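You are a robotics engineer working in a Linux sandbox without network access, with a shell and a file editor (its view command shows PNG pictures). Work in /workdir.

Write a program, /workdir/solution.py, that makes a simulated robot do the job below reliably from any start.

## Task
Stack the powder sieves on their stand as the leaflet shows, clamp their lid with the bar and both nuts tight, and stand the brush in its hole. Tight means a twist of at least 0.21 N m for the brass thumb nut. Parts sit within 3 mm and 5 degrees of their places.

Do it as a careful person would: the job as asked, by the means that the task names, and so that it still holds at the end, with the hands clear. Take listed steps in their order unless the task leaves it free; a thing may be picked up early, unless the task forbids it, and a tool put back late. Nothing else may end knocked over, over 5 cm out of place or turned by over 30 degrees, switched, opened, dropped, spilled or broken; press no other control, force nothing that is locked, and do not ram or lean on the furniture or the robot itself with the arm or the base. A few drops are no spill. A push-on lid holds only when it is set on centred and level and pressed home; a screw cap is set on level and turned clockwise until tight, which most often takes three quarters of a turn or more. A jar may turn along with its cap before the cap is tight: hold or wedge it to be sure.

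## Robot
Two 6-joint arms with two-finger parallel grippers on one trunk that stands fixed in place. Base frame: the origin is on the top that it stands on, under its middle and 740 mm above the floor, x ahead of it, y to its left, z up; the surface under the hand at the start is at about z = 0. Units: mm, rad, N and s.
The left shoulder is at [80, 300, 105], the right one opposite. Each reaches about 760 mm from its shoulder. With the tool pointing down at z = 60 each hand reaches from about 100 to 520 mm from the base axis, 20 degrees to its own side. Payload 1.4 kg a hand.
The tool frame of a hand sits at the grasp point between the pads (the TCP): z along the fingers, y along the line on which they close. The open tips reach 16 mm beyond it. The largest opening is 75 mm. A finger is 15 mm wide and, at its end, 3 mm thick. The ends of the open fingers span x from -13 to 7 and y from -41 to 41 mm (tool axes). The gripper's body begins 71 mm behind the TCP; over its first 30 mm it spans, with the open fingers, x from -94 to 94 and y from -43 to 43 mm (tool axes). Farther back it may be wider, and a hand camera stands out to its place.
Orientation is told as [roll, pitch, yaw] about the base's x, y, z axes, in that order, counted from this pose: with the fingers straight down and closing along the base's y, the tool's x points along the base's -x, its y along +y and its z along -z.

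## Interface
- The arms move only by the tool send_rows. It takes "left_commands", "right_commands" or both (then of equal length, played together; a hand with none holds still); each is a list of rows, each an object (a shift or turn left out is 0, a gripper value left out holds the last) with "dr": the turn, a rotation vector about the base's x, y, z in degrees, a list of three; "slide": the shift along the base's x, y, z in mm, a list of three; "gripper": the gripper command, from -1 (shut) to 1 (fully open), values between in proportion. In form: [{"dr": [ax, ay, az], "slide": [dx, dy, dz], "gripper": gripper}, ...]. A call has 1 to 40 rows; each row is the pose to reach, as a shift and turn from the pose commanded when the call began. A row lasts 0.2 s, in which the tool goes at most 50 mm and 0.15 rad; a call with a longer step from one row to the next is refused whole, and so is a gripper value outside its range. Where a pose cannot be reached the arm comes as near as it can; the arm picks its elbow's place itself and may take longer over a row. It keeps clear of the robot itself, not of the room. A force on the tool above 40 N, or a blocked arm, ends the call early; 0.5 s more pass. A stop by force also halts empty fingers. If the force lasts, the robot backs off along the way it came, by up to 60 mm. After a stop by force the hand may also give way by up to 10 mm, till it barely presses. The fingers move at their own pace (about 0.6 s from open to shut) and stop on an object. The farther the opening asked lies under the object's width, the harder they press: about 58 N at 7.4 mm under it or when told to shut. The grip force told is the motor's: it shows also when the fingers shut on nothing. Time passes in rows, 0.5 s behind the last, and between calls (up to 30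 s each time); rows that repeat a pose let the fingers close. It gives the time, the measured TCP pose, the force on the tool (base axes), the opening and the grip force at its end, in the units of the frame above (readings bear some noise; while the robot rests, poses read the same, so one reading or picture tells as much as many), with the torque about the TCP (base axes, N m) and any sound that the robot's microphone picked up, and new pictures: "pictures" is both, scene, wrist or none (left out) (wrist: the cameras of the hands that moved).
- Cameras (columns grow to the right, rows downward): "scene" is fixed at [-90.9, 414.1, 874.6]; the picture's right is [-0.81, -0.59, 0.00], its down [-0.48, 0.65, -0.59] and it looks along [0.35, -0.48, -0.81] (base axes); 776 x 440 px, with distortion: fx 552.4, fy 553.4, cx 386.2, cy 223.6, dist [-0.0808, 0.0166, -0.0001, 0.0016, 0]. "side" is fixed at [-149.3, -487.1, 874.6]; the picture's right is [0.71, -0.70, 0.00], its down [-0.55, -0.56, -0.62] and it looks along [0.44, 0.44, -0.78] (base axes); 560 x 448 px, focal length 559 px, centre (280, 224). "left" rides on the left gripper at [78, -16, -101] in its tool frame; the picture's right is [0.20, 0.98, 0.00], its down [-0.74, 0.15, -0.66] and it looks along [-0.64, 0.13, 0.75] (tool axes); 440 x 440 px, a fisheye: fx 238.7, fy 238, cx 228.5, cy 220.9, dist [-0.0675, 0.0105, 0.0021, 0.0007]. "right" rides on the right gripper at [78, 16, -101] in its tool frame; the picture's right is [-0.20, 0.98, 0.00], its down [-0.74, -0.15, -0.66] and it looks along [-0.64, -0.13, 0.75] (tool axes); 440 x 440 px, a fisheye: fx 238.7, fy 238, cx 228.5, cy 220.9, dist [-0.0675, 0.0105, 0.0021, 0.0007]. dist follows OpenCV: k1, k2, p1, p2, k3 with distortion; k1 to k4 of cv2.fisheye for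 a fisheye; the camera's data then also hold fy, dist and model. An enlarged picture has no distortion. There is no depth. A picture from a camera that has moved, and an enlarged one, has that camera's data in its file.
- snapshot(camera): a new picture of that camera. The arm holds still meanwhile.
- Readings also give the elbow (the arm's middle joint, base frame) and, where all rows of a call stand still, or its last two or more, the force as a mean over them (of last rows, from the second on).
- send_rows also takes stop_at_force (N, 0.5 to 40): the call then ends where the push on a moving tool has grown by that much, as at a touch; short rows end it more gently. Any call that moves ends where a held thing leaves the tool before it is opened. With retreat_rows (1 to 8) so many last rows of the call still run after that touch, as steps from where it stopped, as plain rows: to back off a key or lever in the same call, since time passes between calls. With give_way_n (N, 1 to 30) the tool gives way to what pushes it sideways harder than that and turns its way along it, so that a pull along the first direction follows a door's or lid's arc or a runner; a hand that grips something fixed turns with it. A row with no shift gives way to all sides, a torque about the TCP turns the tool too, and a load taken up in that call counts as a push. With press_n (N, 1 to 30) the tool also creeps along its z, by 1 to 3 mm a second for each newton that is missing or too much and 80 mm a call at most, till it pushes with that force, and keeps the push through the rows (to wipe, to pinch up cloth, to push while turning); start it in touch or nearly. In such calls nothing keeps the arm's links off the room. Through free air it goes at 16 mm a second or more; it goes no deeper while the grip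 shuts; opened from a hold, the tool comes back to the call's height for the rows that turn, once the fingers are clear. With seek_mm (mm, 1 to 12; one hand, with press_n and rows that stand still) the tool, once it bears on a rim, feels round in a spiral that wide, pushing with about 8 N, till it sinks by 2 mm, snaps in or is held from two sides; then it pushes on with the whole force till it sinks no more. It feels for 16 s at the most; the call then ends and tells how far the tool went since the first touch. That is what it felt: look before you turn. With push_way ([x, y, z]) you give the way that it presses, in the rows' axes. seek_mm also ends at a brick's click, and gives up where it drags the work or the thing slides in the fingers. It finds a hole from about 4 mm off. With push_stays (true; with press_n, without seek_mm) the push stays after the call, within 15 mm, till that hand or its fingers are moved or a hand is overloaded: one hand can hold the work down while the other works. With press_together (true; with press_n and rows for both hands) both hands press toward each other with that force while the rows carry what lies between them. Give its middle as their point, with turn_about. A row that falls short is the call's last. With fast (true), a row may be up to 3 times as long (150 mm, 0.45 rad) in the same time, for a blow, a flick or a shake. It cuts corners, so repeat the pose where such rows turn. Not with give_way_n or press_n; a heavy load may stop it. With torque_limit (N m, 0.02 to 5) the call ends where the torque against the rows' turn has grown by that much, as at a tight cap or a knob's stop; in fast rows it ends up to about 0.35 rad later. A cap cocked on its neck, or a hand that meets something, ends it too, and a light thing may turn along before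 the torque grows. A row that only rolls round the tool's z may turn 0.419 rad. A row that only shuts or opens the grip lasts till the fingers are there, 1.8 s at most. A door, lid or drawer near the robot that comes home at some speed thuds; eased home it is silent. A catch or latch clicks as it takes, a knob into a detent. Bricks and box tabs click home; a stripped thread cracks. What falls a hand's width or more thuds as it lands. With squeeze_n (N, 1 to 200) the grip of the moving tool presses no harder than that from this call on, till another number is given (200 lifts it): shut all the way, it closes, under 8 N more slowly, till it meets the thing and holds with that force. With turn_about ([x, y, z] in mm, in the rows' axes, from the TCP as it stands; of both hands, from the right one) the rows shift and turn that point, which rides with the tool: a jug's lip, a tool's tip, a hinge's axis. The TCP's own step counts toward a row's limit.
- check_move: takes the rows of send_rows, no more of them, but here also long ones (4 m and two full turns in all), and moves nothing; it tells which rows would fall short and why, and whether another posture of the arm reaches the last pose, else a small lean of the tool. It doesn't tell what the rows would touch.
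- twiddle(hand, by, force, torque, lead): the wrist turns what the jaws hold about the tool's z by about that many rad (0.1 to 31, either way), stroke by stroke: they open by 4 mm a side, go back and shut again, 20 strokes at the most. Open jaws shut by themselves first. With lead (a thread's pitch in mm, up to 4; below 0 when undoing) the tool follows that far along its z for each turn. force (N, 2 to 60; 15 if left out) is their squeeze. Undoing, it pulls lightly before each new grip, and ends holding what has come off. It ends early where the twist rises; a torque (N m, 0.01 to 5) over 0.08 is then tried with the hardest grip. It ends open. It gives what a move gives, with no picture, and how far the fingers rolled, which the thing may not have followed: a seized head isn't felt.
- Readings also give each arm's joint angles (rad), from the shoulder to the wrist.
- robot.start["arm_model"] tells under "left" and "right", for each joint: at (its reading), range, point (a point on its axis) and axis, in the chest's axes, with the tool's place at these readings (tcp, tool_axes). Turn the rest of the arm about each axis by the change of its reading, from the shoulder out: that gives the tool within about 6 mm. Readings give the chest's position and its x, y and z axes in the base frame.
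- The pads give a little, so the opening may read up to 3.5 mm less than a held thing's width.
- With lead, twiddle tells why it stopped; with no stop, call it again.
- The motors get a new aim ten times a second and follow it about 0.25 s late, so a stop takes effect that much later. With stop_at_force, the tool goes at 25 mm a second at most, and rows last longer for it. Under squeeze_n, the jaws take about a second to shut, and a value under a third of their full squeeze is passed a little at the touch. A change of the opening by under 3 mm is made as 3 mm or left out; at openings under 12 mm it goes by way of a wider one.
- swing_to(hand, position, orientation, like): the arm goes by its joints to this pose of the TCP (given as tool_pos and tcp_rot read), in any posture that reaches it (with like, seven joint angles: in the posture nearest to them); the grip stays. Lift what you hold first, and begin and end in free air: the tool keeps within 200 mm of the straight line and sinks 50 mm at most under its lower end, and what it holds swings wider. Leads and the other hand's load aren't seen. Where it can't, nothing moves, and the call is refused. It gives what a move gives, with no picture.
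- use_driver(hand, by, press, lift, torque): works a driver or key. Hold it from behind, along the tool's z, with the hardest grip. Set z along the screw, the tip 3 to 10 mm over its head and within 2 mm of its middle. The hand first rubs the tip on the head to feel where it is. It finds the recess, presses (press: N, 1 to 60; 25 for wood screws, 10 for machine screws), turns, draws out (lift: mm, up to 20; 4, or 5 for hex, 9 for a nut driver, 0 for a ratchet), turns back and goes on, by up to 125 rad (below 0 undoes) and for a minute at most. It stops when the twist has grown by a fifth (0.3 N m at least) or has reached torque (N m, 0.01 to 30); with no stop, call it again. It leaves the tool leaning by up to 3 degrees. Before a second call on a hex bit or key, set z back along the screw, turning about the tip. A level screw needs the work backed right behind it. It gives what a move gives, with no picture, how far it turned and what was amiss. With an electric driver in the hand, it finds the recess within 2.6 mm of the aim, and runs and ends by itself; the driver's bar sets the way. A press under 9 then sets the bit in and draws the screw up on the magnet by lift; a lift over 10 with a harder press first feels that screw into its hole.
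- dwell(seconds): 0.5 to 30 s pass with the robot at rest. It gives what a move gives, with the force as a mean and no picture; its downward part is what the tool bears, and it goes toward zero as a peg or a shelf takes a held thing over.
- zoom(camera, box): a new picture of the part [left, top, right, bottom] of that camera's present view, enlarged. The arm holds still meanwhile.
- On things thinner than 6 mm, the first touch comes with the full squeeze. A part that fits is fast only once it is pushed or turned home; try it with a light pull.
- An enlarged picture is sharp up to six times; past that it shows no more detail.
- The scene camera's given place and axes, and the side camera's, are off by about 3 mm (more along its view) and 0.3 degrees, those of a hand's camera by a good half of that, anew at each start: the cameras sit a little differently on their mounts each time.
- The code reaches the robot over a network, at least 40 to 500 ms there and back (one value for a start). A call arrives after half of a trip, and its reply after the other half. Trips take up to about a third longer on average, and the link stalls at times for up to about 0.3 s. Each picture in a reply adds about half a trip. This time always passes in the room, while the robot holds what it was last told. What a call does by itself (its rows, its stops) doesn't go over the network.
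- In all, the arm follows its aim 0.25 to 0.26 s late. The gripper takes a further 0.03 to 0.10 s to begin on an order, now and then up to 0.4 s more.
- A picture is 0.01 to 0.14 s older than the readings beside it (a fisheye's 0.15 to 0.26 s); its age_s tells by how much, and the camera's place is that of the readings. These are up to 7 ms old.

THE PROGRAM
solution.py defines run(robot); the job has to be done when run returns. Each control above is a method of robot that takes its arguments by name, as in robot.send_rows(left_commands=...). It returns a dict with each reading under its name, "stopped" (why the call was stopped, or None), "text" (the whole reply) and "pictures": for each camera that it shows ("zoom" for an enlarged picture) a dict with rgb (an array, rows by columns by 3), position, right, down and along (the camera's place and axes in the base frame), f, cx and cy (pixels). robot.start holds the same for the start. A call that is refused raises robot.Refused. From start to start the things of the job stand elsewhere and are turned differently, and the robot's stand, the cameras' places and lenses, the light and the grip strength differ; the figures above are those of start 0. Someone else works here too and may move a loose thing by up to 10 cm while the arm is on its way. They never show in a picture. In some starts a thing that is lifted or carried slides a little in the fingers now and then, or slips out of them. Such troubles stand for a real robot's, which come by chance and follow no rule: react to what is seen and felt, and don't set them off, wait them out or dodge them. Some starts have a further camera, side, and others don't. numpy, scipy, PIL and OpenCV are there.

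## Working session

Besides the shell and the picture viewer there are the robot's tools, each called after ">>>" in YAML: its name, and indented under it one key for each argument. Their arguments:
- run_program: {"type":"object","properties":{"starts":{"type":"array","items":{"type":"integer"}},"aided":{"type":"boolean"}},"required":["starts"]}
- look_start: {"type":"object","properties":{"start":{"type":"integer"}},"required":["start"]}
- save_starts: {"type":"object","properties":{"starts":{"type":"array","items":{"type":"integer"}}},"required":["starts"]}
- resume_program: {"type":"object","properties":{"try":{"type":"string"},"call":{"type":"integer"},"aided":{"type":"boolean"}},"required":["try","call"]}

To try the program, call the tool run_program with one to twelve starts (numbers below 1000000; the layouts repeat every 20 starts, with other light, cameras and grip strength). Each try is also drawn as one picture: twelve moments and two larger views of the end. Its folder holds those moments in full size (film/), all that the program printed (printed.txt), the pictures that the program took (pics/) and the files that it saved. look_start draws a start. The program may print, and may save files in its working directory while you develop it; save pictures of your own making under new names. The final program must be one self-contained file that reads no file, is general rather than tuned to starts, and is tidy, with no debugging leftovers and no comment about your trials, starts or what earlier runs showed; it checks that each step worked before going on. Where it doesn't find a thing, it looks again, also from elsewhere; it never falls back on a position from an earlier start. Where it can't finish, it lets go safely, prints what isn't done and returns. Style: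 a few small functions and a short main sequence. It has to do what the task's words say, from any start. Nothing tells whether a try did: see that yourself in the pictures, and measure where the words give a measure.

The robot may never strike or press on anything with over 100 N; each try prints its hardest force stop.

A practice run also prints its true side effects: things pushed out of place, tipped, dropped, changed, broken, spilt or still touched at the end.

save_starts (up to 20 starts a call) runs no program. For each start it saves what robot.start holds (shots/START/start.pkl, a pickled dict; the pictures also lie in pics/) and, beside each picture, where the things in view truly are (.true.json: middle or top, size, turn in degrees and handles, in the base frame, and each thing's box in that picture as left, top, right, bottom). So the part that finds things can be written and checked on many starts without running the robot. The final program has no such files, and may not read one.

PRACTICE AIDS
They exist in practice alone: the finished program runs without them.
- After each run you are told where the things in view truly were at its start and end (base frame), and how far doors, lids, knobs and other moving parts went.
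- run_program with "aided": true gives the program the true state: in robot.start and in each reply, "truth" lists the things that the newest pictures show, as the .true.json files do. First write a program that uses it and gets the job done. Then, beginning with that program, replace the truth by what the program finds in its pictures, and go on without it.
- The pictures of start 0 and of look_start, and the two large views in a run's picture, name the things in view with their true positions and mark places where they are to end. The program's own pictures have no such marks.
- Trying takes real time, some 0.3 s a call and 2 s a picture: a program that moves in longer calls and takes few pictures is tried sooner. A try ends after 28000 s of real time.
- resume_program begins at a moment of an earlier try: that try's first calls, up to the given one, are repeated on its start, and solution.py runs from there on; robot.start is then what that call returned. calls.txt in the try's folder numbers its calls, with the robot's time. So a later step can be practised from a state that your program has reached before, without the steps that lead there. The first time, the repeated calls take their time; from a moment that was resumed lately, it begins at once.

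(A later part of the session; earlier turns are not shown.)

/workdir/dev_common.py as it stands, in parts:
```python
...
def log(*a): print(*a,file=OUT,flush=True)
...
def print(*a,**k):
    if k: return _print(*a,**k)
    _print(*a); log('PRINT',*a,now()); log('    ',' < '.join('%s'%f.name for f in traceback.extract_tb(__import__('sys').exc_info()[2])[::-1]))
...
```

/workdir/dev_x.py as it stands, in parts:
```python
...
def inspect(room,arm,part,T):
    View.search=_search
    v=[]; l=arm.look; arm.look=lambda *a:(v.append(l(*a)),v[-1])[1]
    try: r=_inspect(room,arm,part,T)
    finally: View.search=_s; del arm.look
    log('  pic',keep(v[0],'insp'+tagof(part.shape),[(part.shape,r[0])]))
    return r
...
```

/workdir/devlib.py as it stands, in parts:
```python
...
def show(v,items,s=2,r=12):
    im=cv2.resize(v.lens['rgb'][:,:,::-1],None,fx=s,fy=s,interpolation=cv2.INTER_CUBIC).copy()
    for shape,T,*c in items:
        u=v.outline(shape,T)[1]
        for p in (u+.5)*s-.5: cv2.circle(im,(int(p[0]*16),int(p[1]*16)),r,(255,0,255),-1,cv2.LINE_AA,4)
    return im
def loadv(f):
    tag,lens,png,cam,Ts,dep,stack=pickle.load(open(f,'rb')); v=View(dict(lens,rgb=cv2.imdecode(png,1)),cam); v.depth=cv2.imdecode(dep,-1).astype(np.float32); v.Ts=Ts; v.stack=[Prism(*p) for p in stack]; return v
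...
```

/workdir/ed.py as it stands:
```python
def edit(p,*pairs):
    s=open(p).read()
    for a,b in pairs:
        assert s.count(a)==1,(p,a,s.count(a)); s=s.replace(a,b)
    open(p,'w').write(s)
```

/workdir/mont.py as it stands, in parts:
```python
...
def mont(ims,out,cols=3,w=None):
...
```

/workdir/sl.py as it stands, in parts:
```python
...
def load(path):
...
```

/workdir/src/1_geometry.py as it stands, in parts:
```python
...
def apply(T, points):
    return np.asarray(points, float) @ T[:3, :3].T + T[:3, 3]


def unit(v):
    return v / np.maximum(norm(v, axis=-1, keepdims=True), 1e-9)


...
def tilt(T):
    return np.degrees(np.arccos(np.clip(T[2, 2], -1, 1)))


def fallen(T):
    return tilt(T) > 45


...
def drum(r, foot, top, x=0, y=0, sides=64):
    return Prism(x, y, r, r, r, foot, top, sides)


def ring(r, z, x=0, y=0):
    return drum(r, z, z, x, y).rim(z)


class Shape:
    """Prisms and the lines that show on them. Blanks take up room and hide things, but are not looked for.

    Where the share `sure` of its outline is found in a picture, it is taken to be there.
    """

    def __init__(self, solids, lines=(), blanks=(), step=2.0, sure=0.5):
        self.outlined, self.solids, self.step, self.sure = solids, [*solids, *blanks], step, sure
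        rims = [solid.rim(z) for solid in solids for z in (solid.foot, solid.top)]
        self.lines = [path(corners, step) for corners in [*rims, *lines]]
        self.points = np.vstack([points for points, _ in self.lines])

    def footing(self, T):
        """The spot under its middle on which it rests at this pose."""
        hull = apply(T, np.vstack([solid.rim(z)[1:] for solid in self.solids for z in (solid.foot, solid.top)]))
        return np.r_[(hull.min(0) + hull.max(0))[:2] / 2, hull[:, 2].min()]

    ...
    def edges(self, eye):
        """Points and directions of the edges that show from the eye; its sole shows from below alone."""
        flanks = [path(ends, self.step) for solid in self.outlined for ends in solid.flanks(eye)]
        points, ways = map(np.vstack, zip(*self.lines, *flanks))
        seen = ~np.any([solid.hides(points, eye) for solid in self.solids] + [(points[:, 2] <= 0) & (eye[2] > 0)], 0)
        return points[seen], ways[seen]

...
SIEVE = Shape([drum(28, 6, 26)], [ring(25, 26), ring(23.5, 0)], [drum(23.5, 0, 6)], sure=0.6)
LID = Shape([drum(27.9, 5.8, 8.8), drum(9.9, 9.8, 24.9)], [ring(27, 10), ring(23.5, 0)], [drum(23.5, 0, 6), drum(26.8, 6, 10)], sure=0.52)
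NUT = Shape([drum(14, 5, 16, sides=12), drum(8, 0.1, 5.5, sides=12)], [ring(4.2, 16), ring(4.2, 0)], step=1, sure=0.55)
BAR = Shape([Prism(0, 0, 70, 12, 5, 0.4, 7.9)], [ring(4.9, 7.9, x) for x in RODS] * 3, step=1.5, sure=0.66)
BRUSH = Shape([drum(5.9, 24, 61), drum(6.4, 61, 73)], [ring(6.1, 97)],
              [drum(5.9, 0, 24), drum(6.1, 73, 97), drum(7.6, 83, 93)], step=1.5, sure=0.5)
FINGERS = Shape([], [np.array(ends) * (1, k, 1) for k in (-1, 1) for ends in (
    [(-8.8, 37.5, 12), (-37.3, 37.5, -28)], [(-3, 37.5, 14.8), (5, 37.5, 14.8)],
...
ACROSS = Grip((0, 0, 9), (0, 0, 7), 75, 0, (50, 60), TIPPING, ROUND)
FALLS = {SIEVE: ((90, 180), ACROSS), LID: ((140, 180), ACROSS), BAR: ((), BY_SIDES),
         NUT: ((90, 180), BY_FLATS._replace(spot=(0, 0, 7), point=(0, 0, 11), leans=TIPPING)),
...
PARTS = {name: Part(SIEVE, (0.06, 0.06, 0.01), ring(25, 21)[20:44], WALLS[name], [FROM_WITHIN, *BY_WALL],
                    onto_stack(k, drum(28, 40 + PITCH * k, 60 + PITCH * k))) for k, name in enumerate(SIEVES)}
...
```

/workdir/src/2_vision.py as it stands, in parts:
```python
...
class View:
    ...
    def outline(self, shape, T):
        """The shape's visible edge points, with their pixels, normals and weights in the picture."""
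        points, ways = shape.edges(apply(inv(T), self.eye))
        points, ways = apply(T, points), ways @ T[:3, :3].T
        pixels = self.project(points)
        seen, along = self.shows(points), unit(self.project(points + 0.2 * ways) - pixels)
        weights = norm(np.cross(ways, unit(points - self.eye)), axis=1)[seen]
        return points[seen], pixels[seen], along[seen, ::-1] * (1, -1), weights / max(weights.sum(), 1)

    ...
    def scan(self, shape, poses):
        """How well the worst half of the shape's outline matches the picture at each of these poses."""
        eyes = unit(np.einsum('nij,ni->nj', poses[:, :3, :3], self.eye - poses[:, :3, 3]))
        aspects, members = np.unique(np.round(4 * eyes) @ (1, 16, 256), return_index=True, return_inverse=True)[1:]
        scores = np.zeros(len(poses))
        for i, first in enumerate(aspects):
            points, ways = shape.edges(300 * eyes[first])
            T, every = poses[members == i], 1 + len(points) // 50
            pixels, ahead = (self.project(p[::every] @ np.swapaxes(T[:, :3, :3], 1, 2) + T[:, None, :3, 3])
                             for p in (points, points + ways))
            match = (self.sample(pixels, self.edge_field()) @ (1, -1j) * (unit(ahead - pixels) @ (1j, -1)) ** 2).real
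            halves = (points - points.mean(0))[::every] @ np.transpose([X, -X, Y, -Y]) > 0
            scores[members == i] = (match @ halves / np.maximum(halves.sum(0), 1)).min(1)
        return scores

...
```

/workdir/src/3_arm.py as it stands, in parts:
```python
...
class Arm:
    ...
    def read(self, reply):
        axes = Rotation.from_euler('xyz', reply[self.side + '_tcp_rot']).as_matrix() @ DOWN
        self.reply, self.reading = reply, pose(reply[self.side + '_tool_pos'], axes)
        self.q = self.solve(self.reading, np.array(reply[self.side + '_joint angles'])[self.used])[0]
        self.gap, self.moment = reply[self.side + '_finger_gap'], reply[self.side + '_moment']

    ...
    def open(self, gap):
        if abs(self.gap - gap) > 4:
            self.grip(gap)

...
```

```bash
cd /workdir; cat devlib.py; cat t40.py; cat mont.py; for s in 0 1; do grep -n "inspect\|pic \|DROP\|LANDED\|FAILED\|PRINT" runs/036_start$s/log.txt | awk '/DROP/{f=1} f' | cut -c1-150 | head -50; done
```

```text
import pickle,sys,glob,json
exec(''.join(open(f).read() for f in sorted(glob.glob('/workdir/src/*.py'))))
from mont import mont
np.set_printoptions(precision=2,suppress=True,linewidth=170)
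def show(v,items,s=2,r=12):
    im=cv2.resize(v.lens['rgb'][:,:,::-1],None,fx=s,fy=s,interpolation=cv2.INTER_CUBIC).copy()
    for shape,T,*c in items:
        u=v.outline(shape,T)[1]
        for p in (u+.5)*s-.5: cv2.circle(im,(int(p[0]*16),int(p[1]*16)),r,(255,0,255),-1,cv2.LINE_AA,4)
    return im
def loadv(f):
    tag,lens,png,cam,Ts,dep,stack=pickle.load(open(f,'rb')); v=View(dict(lens,rgb=cv2.imdecode(png,1)),cam); v.depth=cv2.imdecode(dep,-1).astype(np.float32); v.Ts=Ts; v.stack=[Prism(*p) for p in stack]; return v
def start_truth(run):
    l=open(run+'/log.txt').readline(); S=np.array(l[3:l.index(']')].split(),float); return S,eval(l[l.index(']')+1:])
class Fake:
    def __init__(s,i): s.start=pickle.load(open(f'shots/{i%20}/start.pkl','rb'))
    def check_move(s,**k): return {'text':''}
def restore(path,i=0):
    S,ds,rd=pickle.load(open('/workdir/runs/'+path,'rb')); room=Room.__new__(Room); room.arms=[]; room.robot=robot=Fake(i)
    for d in ds:
        a=Arm.__new__(Arm); a.__dict__.update(d); a.robot=robot; a.manner=a.manner and Grip(*a.manner); room.arms.append(a)
    room.arms[0].other,room.arms[1].other=room.arms[1],room.arms[0]
    room.__dict__.update(rd); room.stack=[Prism(*p) for p in room.stack]; room.looks={n:(PARTS[n].shape,*l) for n,l in room.looks.items()}
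    return room,S
from devlib import *
import time
def test(f,shape,part):
    v=loadv(f); T=v.Ts[0]; slack=(5,5,5,*part.sway); t0=time.process_time()
    res=sorted([v.search(shape,pose(shape.footing(T))@r,slack,tries=0) for r in rests(shape,True)],key=lambda x:-x[1])
    res=[v.search(shape,T,slack,tries=4) for T,_ in res[:6]]
    sc=[(s-.25)*len(v.outline(shape,T)[0]) for T,s in res]
    print(f,[(int(tilt(T)),int(np.degrees(np.arctan2(T[1,2],T[0,2]))),float(round(s,2)),int(c)) for (T,s),c in zip(res,sc)],'%.1fs'%(time.process_time()-t0))
    return show(v,[(shape,res[np.argmax(sc)][0])],1,8)
ims=[test('runs/035_start%s.pkl'%f,NUT,PARTS['left nut']) for f in '21/o232_rnut 21/o233_rnut 21/o226_rnut 27/o254_rnut 27/o260_rnut 27/o274_lnut 27/o257_rnut 27/o282_lnut'.split()]
for i,im in enumerate(ims): cv2.imwrite('v/t%d.png'%i,im)
import sys,cv2,numpy as np
def mont(ims,out,cols=3,w=None):
    ims=[cv2.imread(i) if isinstance(i,str) else i for i in ims]
    if w: ims=[cv2.resize(i,(w,int(i.shape[0]*w/i.shape[1])),interpolation=cv2.INTER_AREA if w<i.shape[1] else cv2.INTER_CUBIC) for i in ims]
    H=max(i.shape[0] for i in ims);W=max(i.shape[1] for i in ims)
    rows=(len(ims)+cols-1)//cols
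    M=np.zeros((rows*H,cols*W,3),np.uint8)
    for k,i in enumerate(ims):
        M[k//cols*H:k//cols*H+i.shape[0],k%cols*W:k%cols*W+i.shape[1]]=i
    cv2.imwrite(out,M)
if __name__=='__main__':
    mont(sys.argv[4:],sys.argv[1],int(sys.argv[2]),int(sys.argv[3]) or None)
81:DROP left nut tilt 107 [  94.5 -206.3  120.4]
83:LANDED left nut TRUE nut [  77. -162.   17.] t90 y87
86:  inspect nut [  79.1 -160.9   25.8] t90 0.62 [78 59 20] 0.7 TRUE nut [  77. -162.   17.] t90 y87
87:  pic 46
96:DROP black tilt 93 [164.1  22.7 172. ]
98:LANDED black TRUE black [166.  33.  12.] t0 y-144
101:  inspect sieve [165.5  35.3  12.1] t0 0.73 [3 3 4] 2.3 TRUE black [166.  33.  12.] t0 y-144
102:  pic 51
103:  inspect sieve [ 92.1 107.5  41.6] t90 0.65 [103 104 104] 0.0 TRUE black [166.  33.  12.] t0 y-144
104:  pic 52
105:  inspect sieve [77.8 51.3 42.3] t90 0.65 [74 66 58] 0.0 TRUE black [166.  33.  12.] t0 y-144
106:  pic 53
107:  inspect sieve [122.9  61.4  42.5] t90 0.64 [69 61 54] 0.0 TRUE black [166.  33.  12.] t0 y-144
108:  pic 54
109:  inspect sieve [125.7 115.3  40. ] t90 0.64 [114 115 115] 0.0 TRUE black [166.  33.  12.] t0 y-144
110:  pic 55
111:  inspect sieve [ -66.9 -242.3   46.9] t97 0.74 [91 91 89] 0.0 TRUE blue [  48. -304.   12.] t0 y90
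112:  pic 56
113:  inspect sieve [-107.6 -191.8   26.6] t88 0.63 [38 49 63] 0.0 TRUE pan [-100.  -75.    9.] t25 y-162
114:  pic 57
123:DROP lid tilt 98 [ 169.3 -172.5  110.7]
124:LANDED lid TRUE lid [ 155. -196.   15.] t138 y-33
127:  inspect lid [212.2  48.8  43.2] t138 0.52 [11 11 12] 0.0 TRUE lid [ 155. -196.   15.] t138 y-33
128:  pic 62
129:  inspect lid [ 157.1 -189.9   37.5] t138 0.60 [18 18 18] 0.0 TRUE lid [ 155. -196.   15.] t138 y-33
130:  pic 63
142:  inspect lid [ 97.8 116.6  12.2] t1 0.81 [38 39 44] 0.1 TRUE lid [102. 115.  12.] t0 y-168
143:  pic 69
144:  inspect lid [-175.2   48.3   24.1] t138 0.23 [80 69 55] 0.0 TRUE lid [102. 115.  12.] t0 y-168
145:  pic 70
146:  inspect lid [ -86.5 -188.    35.2] t128 0.25 [31 31 34] 0.0 TRUE lid [102. 115.  12.] t0 y-168
147:  pic 71
148:  inspect lid [-116.8 -171.2   36.4] t132 0.46 [52 65 84] 0.0 TRUE lid [102. 115.  12.] t0 y-168
149:  pic 72
157:DROP brush tilt 21 [ -60.3 -207.8   71.5]
158:LANDED brush TRUE brush [ -17.  -267.   -29.5] t88 y-146
161:  inspect brush [ -42.9 -223.6   20.5] t91 0.64 [79 53 34] 0.0 TRUE brush [ -17.  -267.   -29.5] t88 y-146
162:  pic 77
163:  inspect brush [235.8 117.9  20.4] t89 0.44 [84 73 61] 0.0 TRUE brush [ -17.  -267.   -29.5] t88 y-146
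164:  pic 78
179:  inspect brush [-141.2 -124.1    4.3] t90 0.42 [26 27 28] 0.0 TRUE brush [ -49.  -186.   -29.5] t88 y-135
180:  pic 84
181:  inspect brush [-105.3 -135.4   18.2] t90 0.52 [82 55 35] 0.0 TRUE brush [ -49.  -186.   -29.5] t88 y-135
182:  pic 85
183:  inspect brush [ 145.6 -259.2    9.5] t5 0.56 [62 48 32] -0.8 TRUE brush [ -49.  -186.   -29.5] t88 y-135
184:  pic 86
188:PRINT brush: a part is not where it was expected [t552 c350 cpu150 05:54]
194:  inspect brush [ 115.1 -233.5   24.6] t92 0.42 [49 38 26] 0.0 TRUE brush [ -49.  -186.   -29.5] t88 y-135
195:  pic 91
196:  inspect brush [ 117.9 -322.4   22.1] t89 0.39 [49 38 26] 0.0 TRUE brush [ -49.  -186.   -29.5] t88 y-135
75:DROP left nut tilt 100 [-39.  169.2 116.8]
77:LANDED left nut TRUE nut [ -8. 182.  17.] t90 y-52
80:  inspect nut [-17.3 178.9  29.1] t90 0.72 [67 48 12] 0.6 TRUE nut [ -8. 182.  17.] t90 y-52
81:  pic 43
96:  inspect nut [-63.9 132.5  15.3] t1 0.85 [86 68 23] 0.2 TRUE nut [-61. 130.  12.] t0 y-77
97:  pic 49
98:  inspect nut [ 66.2 210.8  26.4] t91 0.55 [81 78 76] 0.0 TRUE nut [-61. 130.  12.] t0 y-77
99:  pic 50
100:  inspect nut [-107.3  164.    19.9] t95 0.53 [73 68 64] 0.0 TRUE nut [-61. 130.  12.] t0 y-77
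101:  pic 51
102:  inspect nut [-171.2  142.9   17. ] t91 0.35 [56 39 31] 0.0 TRUE nut [-61. 130.  12.] t0 y-77
103:  pic 52
112:DROP green tilt 56 [ 35.6 159.9 138.9]
114:LANDED green TRUE green [ 54. 164.  12.] t0 y-145
117:  inspect sieve [ 54.1 162.2  12.3] t0 0.74 [ 7 34 15] 2.1 TRUE green [ 54. 164.  12.] t0 y-145
118:  pic 57
119:  inspect sieve [-68.5  56.   45. ] t98 0.67 [107 108 107] 0.0 TRUE pan [-116.  -46.    3.] t7 y-26
120:  pic 58
121:  inspect sieve [-67.8  91.1  40.5] t98 0.66 [106 106 107] 0.0 TRUE red [-129.  158.    0.] t0 y30
122:  pic 59
128:FAILED lid Trouble('a part is not where it was expected')
134:DROP brush tilt 20 [184.6 -53.9  64. ]
135:LANDED brush TRUE brush [218.    8.  -30.5] t90 y-25
138:  inspect brush [129.5 134.4  19.8] t90 0.35 [44 42 35] 0.5 TRUE brush [218.    8.  -30.5] t90 y-25
139:  pic 65
142:  inspect brush [236.5 -14.8  11.3] t91 0.27 [64 55 45] -1.8 TRUE brush [218.    8.  -30.5] t90 y-25
143:  pic 67
146:  inspect brush [183.5 -36.8  24.8] t92 0.55 [74 49 29] -1.2 TRUE brush [218.    8.  -30.5] t90 y-25
147:  pic 69
148:  inspect brush [189.5 -36.7  22. ] t92 0.60 [86 59 37] -0.6 TRUE brush [218.    8.  -30.5] t90 y-25
149:  pic 70
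166:  inspect brush [ 64.  -79.3  11.5] t5 0.42 [58 52 48] -0.3 TRUE brush [154.  -74.  -29.5] t88 y-179
167:  pic 77
168:  inspect brush [63.1 84.  15.2] t5 0.41 [66 58 50] -0.9 TRUE brush [154.  -74.  -29.5] t88 y-179
169:  pic 78
170:  inspect brush [ 134.5 -110.    18.6] t3 0.42 [52 48 48] -0.5 TRUE brush [154.  -74.  -29.5] t88 y-179
171:  pic 79
172:  inspect brush [149.9 125.1  14.3] t6 0.46 [63 53 44] -0.7 TRUE brush [154.  -74.  -29.5] t88 y-179
173:  pic 80
174:  inspect brush [157.6 128.9   8.2] t6 0.40 [69 58 49] -0.8 TRUE brush [154.  -74.  -29.5] t88 y-179
175:  pic 81
176:  inspect brush [110.4 102.6   2.4] t4 0.43 [61 56 53] -0.8 TRUE brush [154.  -74.  -29.5] t88 y-179
177:  pic 82
180:  inspect brush [149.7 -27.   26.9] t91 0.65 [96 69 47] 0.0 TRUE brush [154.  -74.  -29.5] t88 y-179
181:  pic 84
182:  inspect brush [  23.3 -143.6    9.1] t0 0.47 [54 50 47] -1.0 TRUE brush [154.  -74.  -29.5] t88 y-179
183:  pic 85
184:  inspect brush [  22.9 -142.    21.2] t5 0.48 [62 57 54] -1.1 TRUE brush [154.  -74.  -29.5] t88 y-179
185:  pic 86
188:  inspect brush [143.5  58.8  32.5] t99 0.26 [26 25 24] 0.0 TRUE brush [154.  -74.  -29.5] t88 y-179
```

```bash
cd /workdir; R=runs/036_start0; R1=runs/036_start1; python3 mont.py v/m.png 4 380 $R/o052* $R/o053*.jpg 2>/dev/null; python3 mont.py v/m.png 4 380 $R/o052*.jpg $R/o053*.jpg $R/o056*.jpg $R/o057*.jpg $R/o062*.jpg $R/o063*.jpg $R/o077*.jpg $R/o085*.jpg $R1/o050*.jpg $R1/o058*.jpg $R1/o069*.jpg $R1/o084*.jpg
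```

```text
(no output)
```

View /workdir/v/m.png

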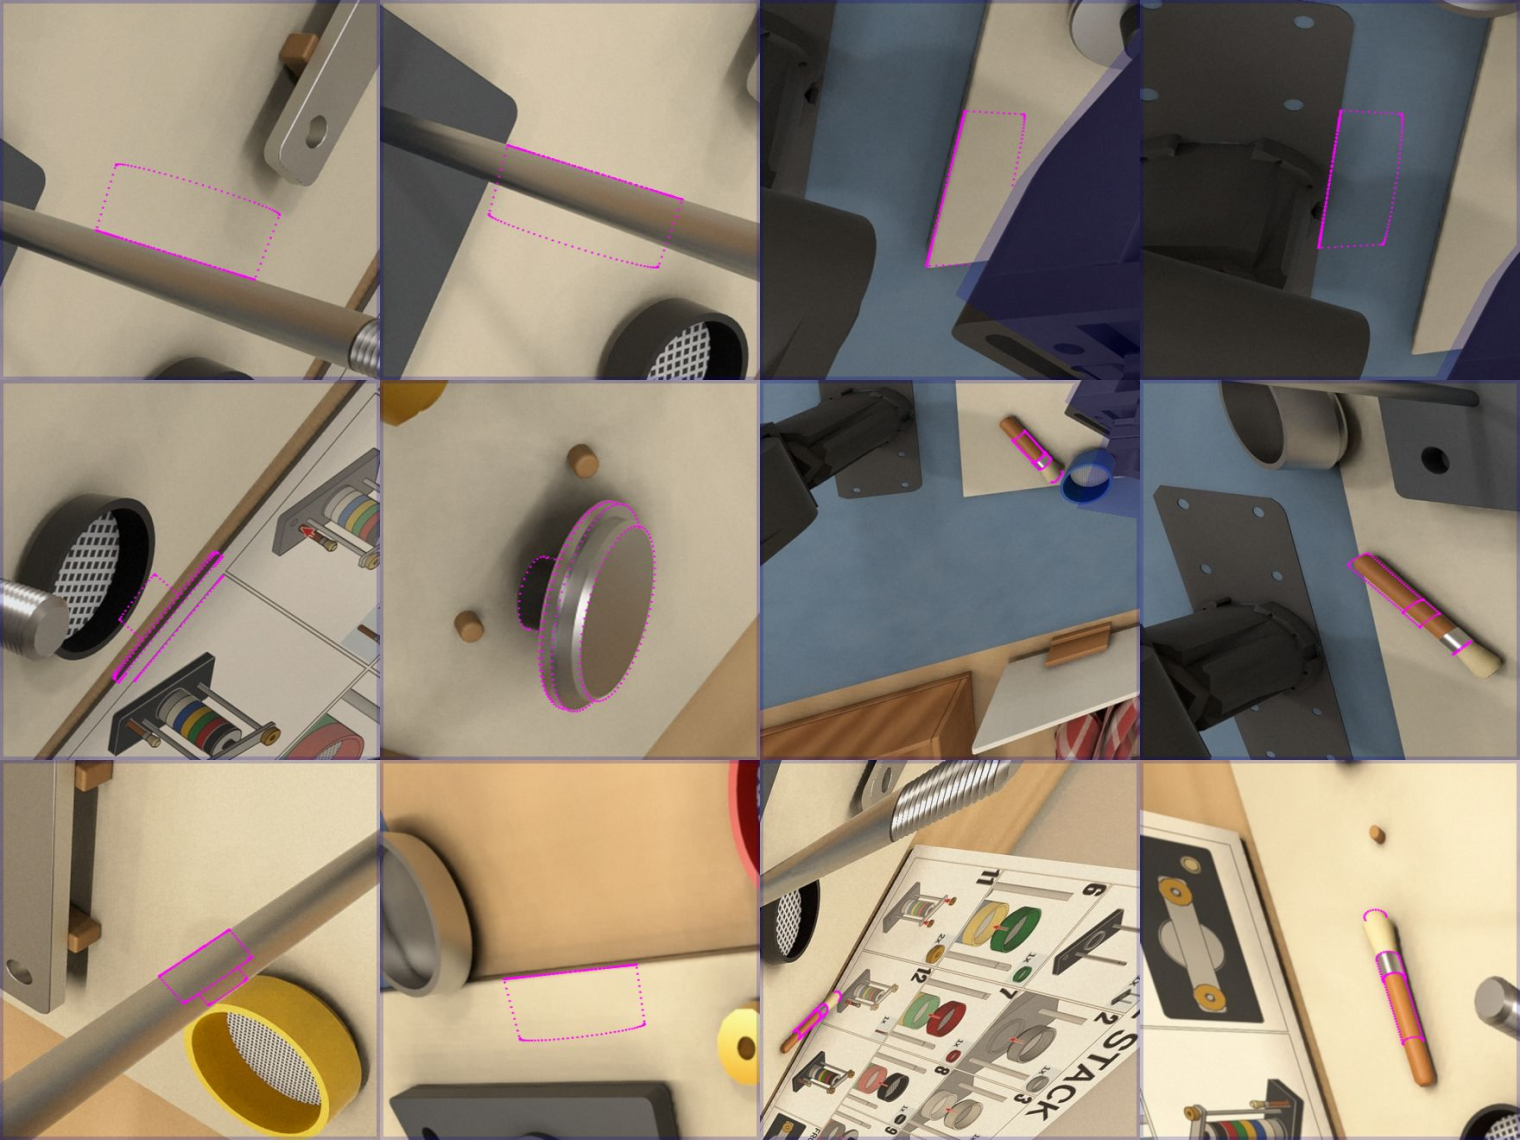

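```bash
cd /workdir; grep -h -H "PRINT" runs/03[045]_*/log.txt | sed 's#runs/##; s#/log.txt:PRINT##; s/\[t.*//' | cut -c1-110 | uniq -c | awk '{k=$2; c[k]++; if(c[k]<=3) print}'; ls runs/035_start21 | grep -v "^o[0-9]" | head -30; cat runs/035_start21/printed.txt | head
```

```text
      1 030_start0 bar: it cannot be taken where it lies 
      1 030_start12 bar: there is no room for the hand 
     11 030_start12 bar: there is no place to lay it down 
      1 030_start12 bar: given up; not done: bar, left nut, right nut, tightening the nuts, brush 
      1 030_start19 red: a part is not where it was expected 
      1 030_start19 bar: a part is not where it was expected 
      6 030_start19 bar: it cannot be taken where it lies 
      1 030_start4 lid: stopped in row 5 (right hand): the held thing left the tool; the commanded pose is now the mea
      1 030_start4 left nut: it does not go home 
      1 030_start4 tightening the nuts: stopped in row 18 (left hand): the held thing left the tool; the commanded pos
      1 030_start7 left nut: it does not go home 
      4 030_start7 tightening the nuts: row 3 steps farther than a row can; nothing moved 
      1 030_start7 tightening the nuts: there is no room for the hand 
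      1 034_start18 lid: a part is not where it was expected 
      1 034_start18 right nut: a part is not where it was expected 
      1 034_start2 bar: a part is not where it was expected 
      5 034_start2 bar: not found: bar 
      1 034_start3 pan: a part is not where it was expected 
      1 034_start4 pan: stopped in row 7 (right hand): the held thing left the tool; the commanded pose is now the mea
      1 035_start21 left nut: stopped in row 6 (right hand): the held thing left the tool; the commanded pose is now t
      1 035_start21 left nut: a part is not where it was expected 
      8 035_start21 left nut: not found: left nut 
      1 035_start25 pan: a part is not where it was expected 
      1 035_start26 green: a part is not where it was expected 
      1 035_start27 white: a part is not where it was expected 
      1 035_start27 bar: stopped in row 6 (left hand): the held thing left the tool; the commanded pose is now the mea
      1 035_start27 right nut: stopped in row 8 (right hand): the held thing left the tool; the commanded pose is now 
      1 035_start30 green: it does not line up 
      1 035_start30 left nut: there is no room for the hand 
      1 035_start32 green: a part is not where it was expected 
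      1 035_start32 red: stopped in row 8 (left hand): the held thing left the tool; the commanded pose is now the mea
      1 035_start34 lid: stopped in row 9 (right hand): the held thing left the tool; the commanded pose is now the me
calls.txt
film
film.png
log.txt
pics
printed.txt
solution.py
state_bar.pkl
state_black.pkl
state_blue.pkl
state_green.pkl
state_left_nut.pkl
state_lid.pkl
state_pan.pkl
state_red.pkl
state_white.pkl
state_yellow.pkl
left nut: stopped in row 6 (right hand): the held thing left the tool; the commanded pose is now the measured one
left nut: a part is not where it was expected
left nut: not found: left nut
left nut: not found: left nut
left nut: not found: left nut
left nut: not found: left nut
left nut: not found: left nut
left nut: not found: left nut
left nut: not found: left nut
left nut: not found: left nut
```

```bash
cd /workdir; grep -H "LANDED" runs/036_*/log.txt | sed 's#runs/036_##; s#/log.txt:LANDED##' | grep -v " nut " | cut -c1-80; grep -c . /dev/null; ls runs/036_start*/o*insp*.pkl | wc -l; ls runs/036_start*/o*inspbrush.pkl | wc -l
```

```text
start0 black TRUE black [166.  33.  12.] t0 y-144
start0 lid TRUE lid [ 155. -196.   15.] t138 y-33
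start0 brush TRUE brush [ -17.  -267.   -29.5] t88 y-146
start1 green TRUE green [ 54. 164.  12.] t0 y-145
start1 brush TRUE brush [218.    8.  -30.5] t90 y-25
start10 red TRUE red [ 117. -250.   23.] t40 y-79
start2 lid TRUE lid [ -6. 145.  12.] t180 y-5
start2 brush TRUE brush [179.  -42.  -29.5] t88 y155
start3 lid TRUE lid [ 173. -113.   17.] t12 y-73
start3 brush TRUE brush [  60.  -321.   -30.5] t90 y-171
start5 yellow TRUE yellow [ -35. -301.   12.] t0 y103
start5 lid TRUE lid [ -17. -223.   15.] t138 y7
start5 brush TRUE brush [ 241.  -208.   -33.5] t99 y33
start6 blue TRUE blue [  21. -199.   12.] t0 y12
start6 lid TRUE lid [  87. -103.   12.] t0 y16
start6 brush TRUE brush [ 180.  -214.   -29.5] t88 y-134
start7 white TRUE white [-20. 109.  12.] t0 y-117
start7 lid TRUE lid [107. 208.  15.] t7 y4
start7 brush TRUE brush [ -10.  -154.   -29.5] t88 y-42
start8 white TRUE white [ 104. -171.   12.] t0 y157
start8 lid TRUE lid [ -37. -214.   12.] t180 y-134
start8 brush TRUE brush [ 304.  -610.   -41.5] t88 y-122
start9 green TRUE green [ 45. 226.  12.] t0 y-152
start9 lid TRUE lid [  -2. -197.   15.] t138 y61
start9 brush TRUE brush [  97.  -136.   -29.5] t88 y109
0
805
400
```

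```bash
cd /workdir; cp -r src bak/src_036; cat > e1.py <<'EOF'
from ed import edit
edit('src/1_geometry.py',
("""    return tilt(T) > 45
""","""    return T[..., 2, 2] < 0.7
"""),
('''    Where the share `sure` of its outline is found in a picture, it is taken to be there.
    """

    def __init__(self, solids, lines=(), blanks=(), step=2.0, sure=0.5):
        self.outlined, self.solids, self.step, self.sure = solids, [*solids, *blanks], step, sure
''','''    Where the share `sure` of its outline is found in a picture, it is taken to be there. `bare` is how it
    looks when it has fallen, if more of it shows then.
    """

    def __init__(self, solids, lines=(), blanks=(), step=2.0, sure=0.5, bare=None):
        self.outlined, self.solids, self.step, self.sure = solids, [*solids, *blanks], step, sure
        self.bare = bare or self
'''),
("""BRUSH = Shape([drum(5.9, 24, 61), drum(6.4, 61, 73)], [ring(6.1, 97)],
              [drum(5.9, 0, 24), drum(6.1, 73, 97), drum(7.6, 83, 93)], step=1.5, sure=0.5)
""","""FERRULE, BRISTLES = drum(6.4, 61, 73), [drum(6.1, 73, 97), drum(7.6, 83, 93)]
BRUSH = Shape([drum(5.9, 24, 61), FERRULE], [ring(6.1, 97)], [drum(5.9, 0, 24), *BRISTLES], step=1.5,
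              bare=Shape([drum(5.8, 2, 61), FERRULE], [ring(6.1, 97), ring(3.5, 0.1)], BRISTLES, step=1.5))
"""),
("FALLS = {SIEVE: ((90, 180), ACROSS), LID: ((140, 180), ACROSS)","FALLS = {SIEVE: ((20, 40, 90, 180), ACROSS), LID: ((25, 140, 180), ACROSS)"),
)
edit('src/2_vision.py',
('''        """The shape's visible edge points, with their pixels, normals and weights in the picture."""
        points, ways = shape.edges(apply(inv(T), self.eye))
''','''        """The shape's visible edge points, with their pixels, normals and weights in the picture.

        A fallen part may be seen edge-on; its lines that fall together count as one.
        """
        points, ways = (shape.bare if fallen(T) else shape).edges(apply(inv(T), self.eye))
'''),
("""        weights = norm(np.cross(ways, unit(points - self.eye)), axis=1)[seen]
""","""        rays = unit(points[seen] - self.eye)
        weights = norm(np.cross(ways[seen], rays), axis=1)
        if fallen(T):
            weights = 3 / cKDTree(rays).query_ball_point(rays, 1.5 * shape.step / norm(T[:3, 3] - self.eye), return_length=True)
"""),
("""        aspects, members = np.unique(np.round(4 * eyes) @ (1, 16, 256), return_index=True, return_inverse=True)[1:]
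""","""        kinds = np.c_[np.round(4 * eyes), fallen(poses)] @ 16 ** np.arange(4)
        aspects, members = np.unique(kinds, return_index=True, return_inverse=True)[1:]
"""),
("""            points, ways = shape.edges(300 * eyes[first])
""","""            model, axes = (shape.bare, [X, Y, Z]) if fallen(poses[first]) else (shape, [X, Y])
            points, ways = model.edges(300 * eyes[first])
"""),
("np.transpose([X, -X, Y, -Y]) > 0","np.vstack([axes, np.negative(axes)]).T > 0"),
)
EOF
python3 e1.py; cat > t41.py <<'EOF'
from devlib import *
import re,time
from multiprocessing import Pool
SH={'sieve':'white','lid':'lid','nut':'left nut','brush':'brush'}
class A:
    white=np.array([205,190,165])
    def look(s,*a): return s.v
class R: last_seen=0
def job(a):
    f,tag,old,true,tt=a
    arm=A(); arm.v=v=loadv(f); part=PARTS[SH[tag]]
    T,share,look=inspect(R,arm,part,v.Ts[0])
    c=apply(T,(0,0,np.ptp(part.shape.points[:,2])/2 if tag!='brush' else 48.5)); h={'sieve':13,'lid':12.5,'nut':8,'brush':48.5}[tag]
    c=apply(T,(0,0,h))
    return f,tag,old,share,int(tilt(T)),tt,c-(true+(0,0,h)),T
if __name__=='__main__':
    jobs=[]
    for d in sorted(glob.glob('runs/036_start*')):
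        L=open(d+'/log.txt').read().split('\n'); on=False
        for i,l in enumerate(L):
            on|=l.startswith('DROP')
            m=re.match(r'  inspect (\w+) \[.*?\] t(\d+) (\S+) .*TRUE \w+ \[(.*?)\] t(\d+)',l)
            if on and m and L[i+1].startswith('  pic') and m[1] in sys.argv[1].split(',') and float(m[3])>float(sys.argv[2]):
                jobs.append((d+'/o%03d_insp%s.pkl'%(int(L[i+1].split()[1]),m[1]),m[1],float(m[3]),np.array(m[4].split(),float),int(m[5])))
    print(len(jobs)); cv2.setNumThreads(1)
    res=Pool(2).map(job,jobs); pickle.dump(res,open('t41_%s.pkl'%sys.argv[1],'wb'))
    for tag in sys.argv[1].split(','):
        for good in (1,0):
            r=sorted([x for x in res if x[1]==tag and (norm(x[6])<18)==good],key=lambda x:x[3]*(1 if good else -1))
            print(tag,'TRUE' if good else 'FALSE',len(r),[(x[0][14:-4].split('_')[0],round(float(x[3]),2),x[2],x[4],*([x[5]] if good else [])) for x in r[:14]])
EOF
export OMP_NUM_THREADS=1 OPENBLAS_NUM_THREADS=1; time python3 t41.py sieve,lid,nut 0.5
```

```text
199
sieve TRUE 10 [('0/o051', 0.73, 0.73, 0, 0), ('1/o057', 0.74, 0.74, 0, 0), ('9/o071', 0.81, 0.81, 0, 0), ('10/o075', 0.82, 0.51, 39, 40), ('10/o240', 0.84, 0.52, 40, 40), ('7/o052', 0.84, 0.84, 1, 0), ('8/o054', 0.85, 0.85, 0, 0), ('5/o052', 0.85, 0.85, 0, 0), ('6/o052', 0.87, 0.87, 0, 0), ('10/o114', 0.87, 0.56, 39, 40)]
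sieve FALSE 148 [('10/o139', 0.67, 0.64, 36), ('8/o057', 0.66, 0.6, 33), ('10/o188', 0.62, 0.63, 80), ('10/o116', 0.61, 0.7, 89), ('10/o197', 0.59, 0.77, 89), ('10/o228', 0.58, 0.73, 89), ('10/o215', 0.56, 0.74, 89), ('10/o081', 0.52, 0.69, 90), ('10/o149', 0.52, 0.66, 87), ('0/o056', 0.51, 0.74, 97), ('10/o227', 0.51, 0.71, 90), ('10/o181', 0.51, 0.71, 84), ('7/o050', 0.5, 0.69, 117), ('10/o104', 0.49, 0.72, 90)]
lid TRUE 17 [('8/o079', 0.45, 0.62, 145, 138), ('8/o067', 0.49, 0.62, 0, 180), ('8/o070', 0.49, 0.61, 0, 180), ('2/o058', 0.52, 0.55, 135, 138), ('2/o050', 0.52, 0.6, 178, 180), ('9/o079', 0.53, 0.55, 137, 138), ('5/o064', 0.56, 0.61, 138, 138), ('0/o063', 0.57, 0.6, 137, 138), ('2/o066', 0.76, 0.76, 0, 0), ('7/o062', 0.8, 0.78, 6, 7), ('9/o087', 0.8, 0.79, 0, 0), ('0/o069', 0.81, 0.81, 0, 0), ('5/o071', 0.81, 0.81, 0, 0), ('6/o063', 0.82, 0.82, 0, 0)]
lid FALSE 7 [('2/o065', 0.62, 0.64, 141), ('3/o051', 0.55, 0.59, 140), ('8/o063', 0.55, 0.53, 137), ('5/o061', 0.52, 0.58, 0), ('0/o062', 0.52, 0.52, 137), ('3/o048', 0.51, 0.53, 141), ('3/o049', 0.5, 0.52, 140)]
nut TRUE 14 [('7/o045', 0.61, 0.61, 1, 0), ('0/o046', 0.65, 0.62, 89, 90), ('6/o046', 0.66, 0.64, 179, 180), ('9/o045', 0.67, 0.65, 179, 180), ('9/o059', 0.74, 0.73, 90, 90), ('7/o038', 0.74, 0.72, 90, 90), ('9/o065', 0.75, 0.75, 0, 0), ('10/o062', 0.75, 0.75, 0, 0), ('5/o047', 0.76, 0.76, 0, 0), ('8/o047', 0.76, 0.72, 179, 180), ('1/o043', 0.77, 0.72, 89, 90), ('2/o042', 0.79, 0.79, 0, 0), ('3/o039', 0.82, 0.82, 0, 0), ('1/o049', 0.85, 0.85, 0, 0)]
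nut FALSE 3 [('6/o047', 0.54, 0.65, 91), ('1/o050', 0.49, 0.55, 89), ('1/o051', 0.41, 0.53, 94)]
real	6m11.558s
user	12m4.920s
sys	0m1.728s
```

```bash
cd /workdir; cat > t42.py <<'EOF'
from devlib import *
res=pickle.load(open(sys.argv[1],'rb')); SH={'sieve':SIEVE,'lid':LID,'nut':NUT,'brush':BRUSH}
ims=[]
for k in sys.argv[2:]:
    x=[x for x in res if x[0][14:].startswith(k)][0]
    im=show(loadv(x[0]),[(SH[x[1]],x[7])],1,14); cv2.putText(im,'%s %.2f t%d'%(k,x[3],x[4]),(10,30),0,0.9,(0,255,0),2); ims.append(im)
mont(ims,'v/m.png',4,380)
EOF
python3 t42.py t41_sieve,lid,nut.pkl 10/o139 8/o057 10/o188 10/o116 10/o197 2/o065 3/o051 8/o063 8/o079 8/o067 2/o050 2/o058
```

```text
(no output)
```

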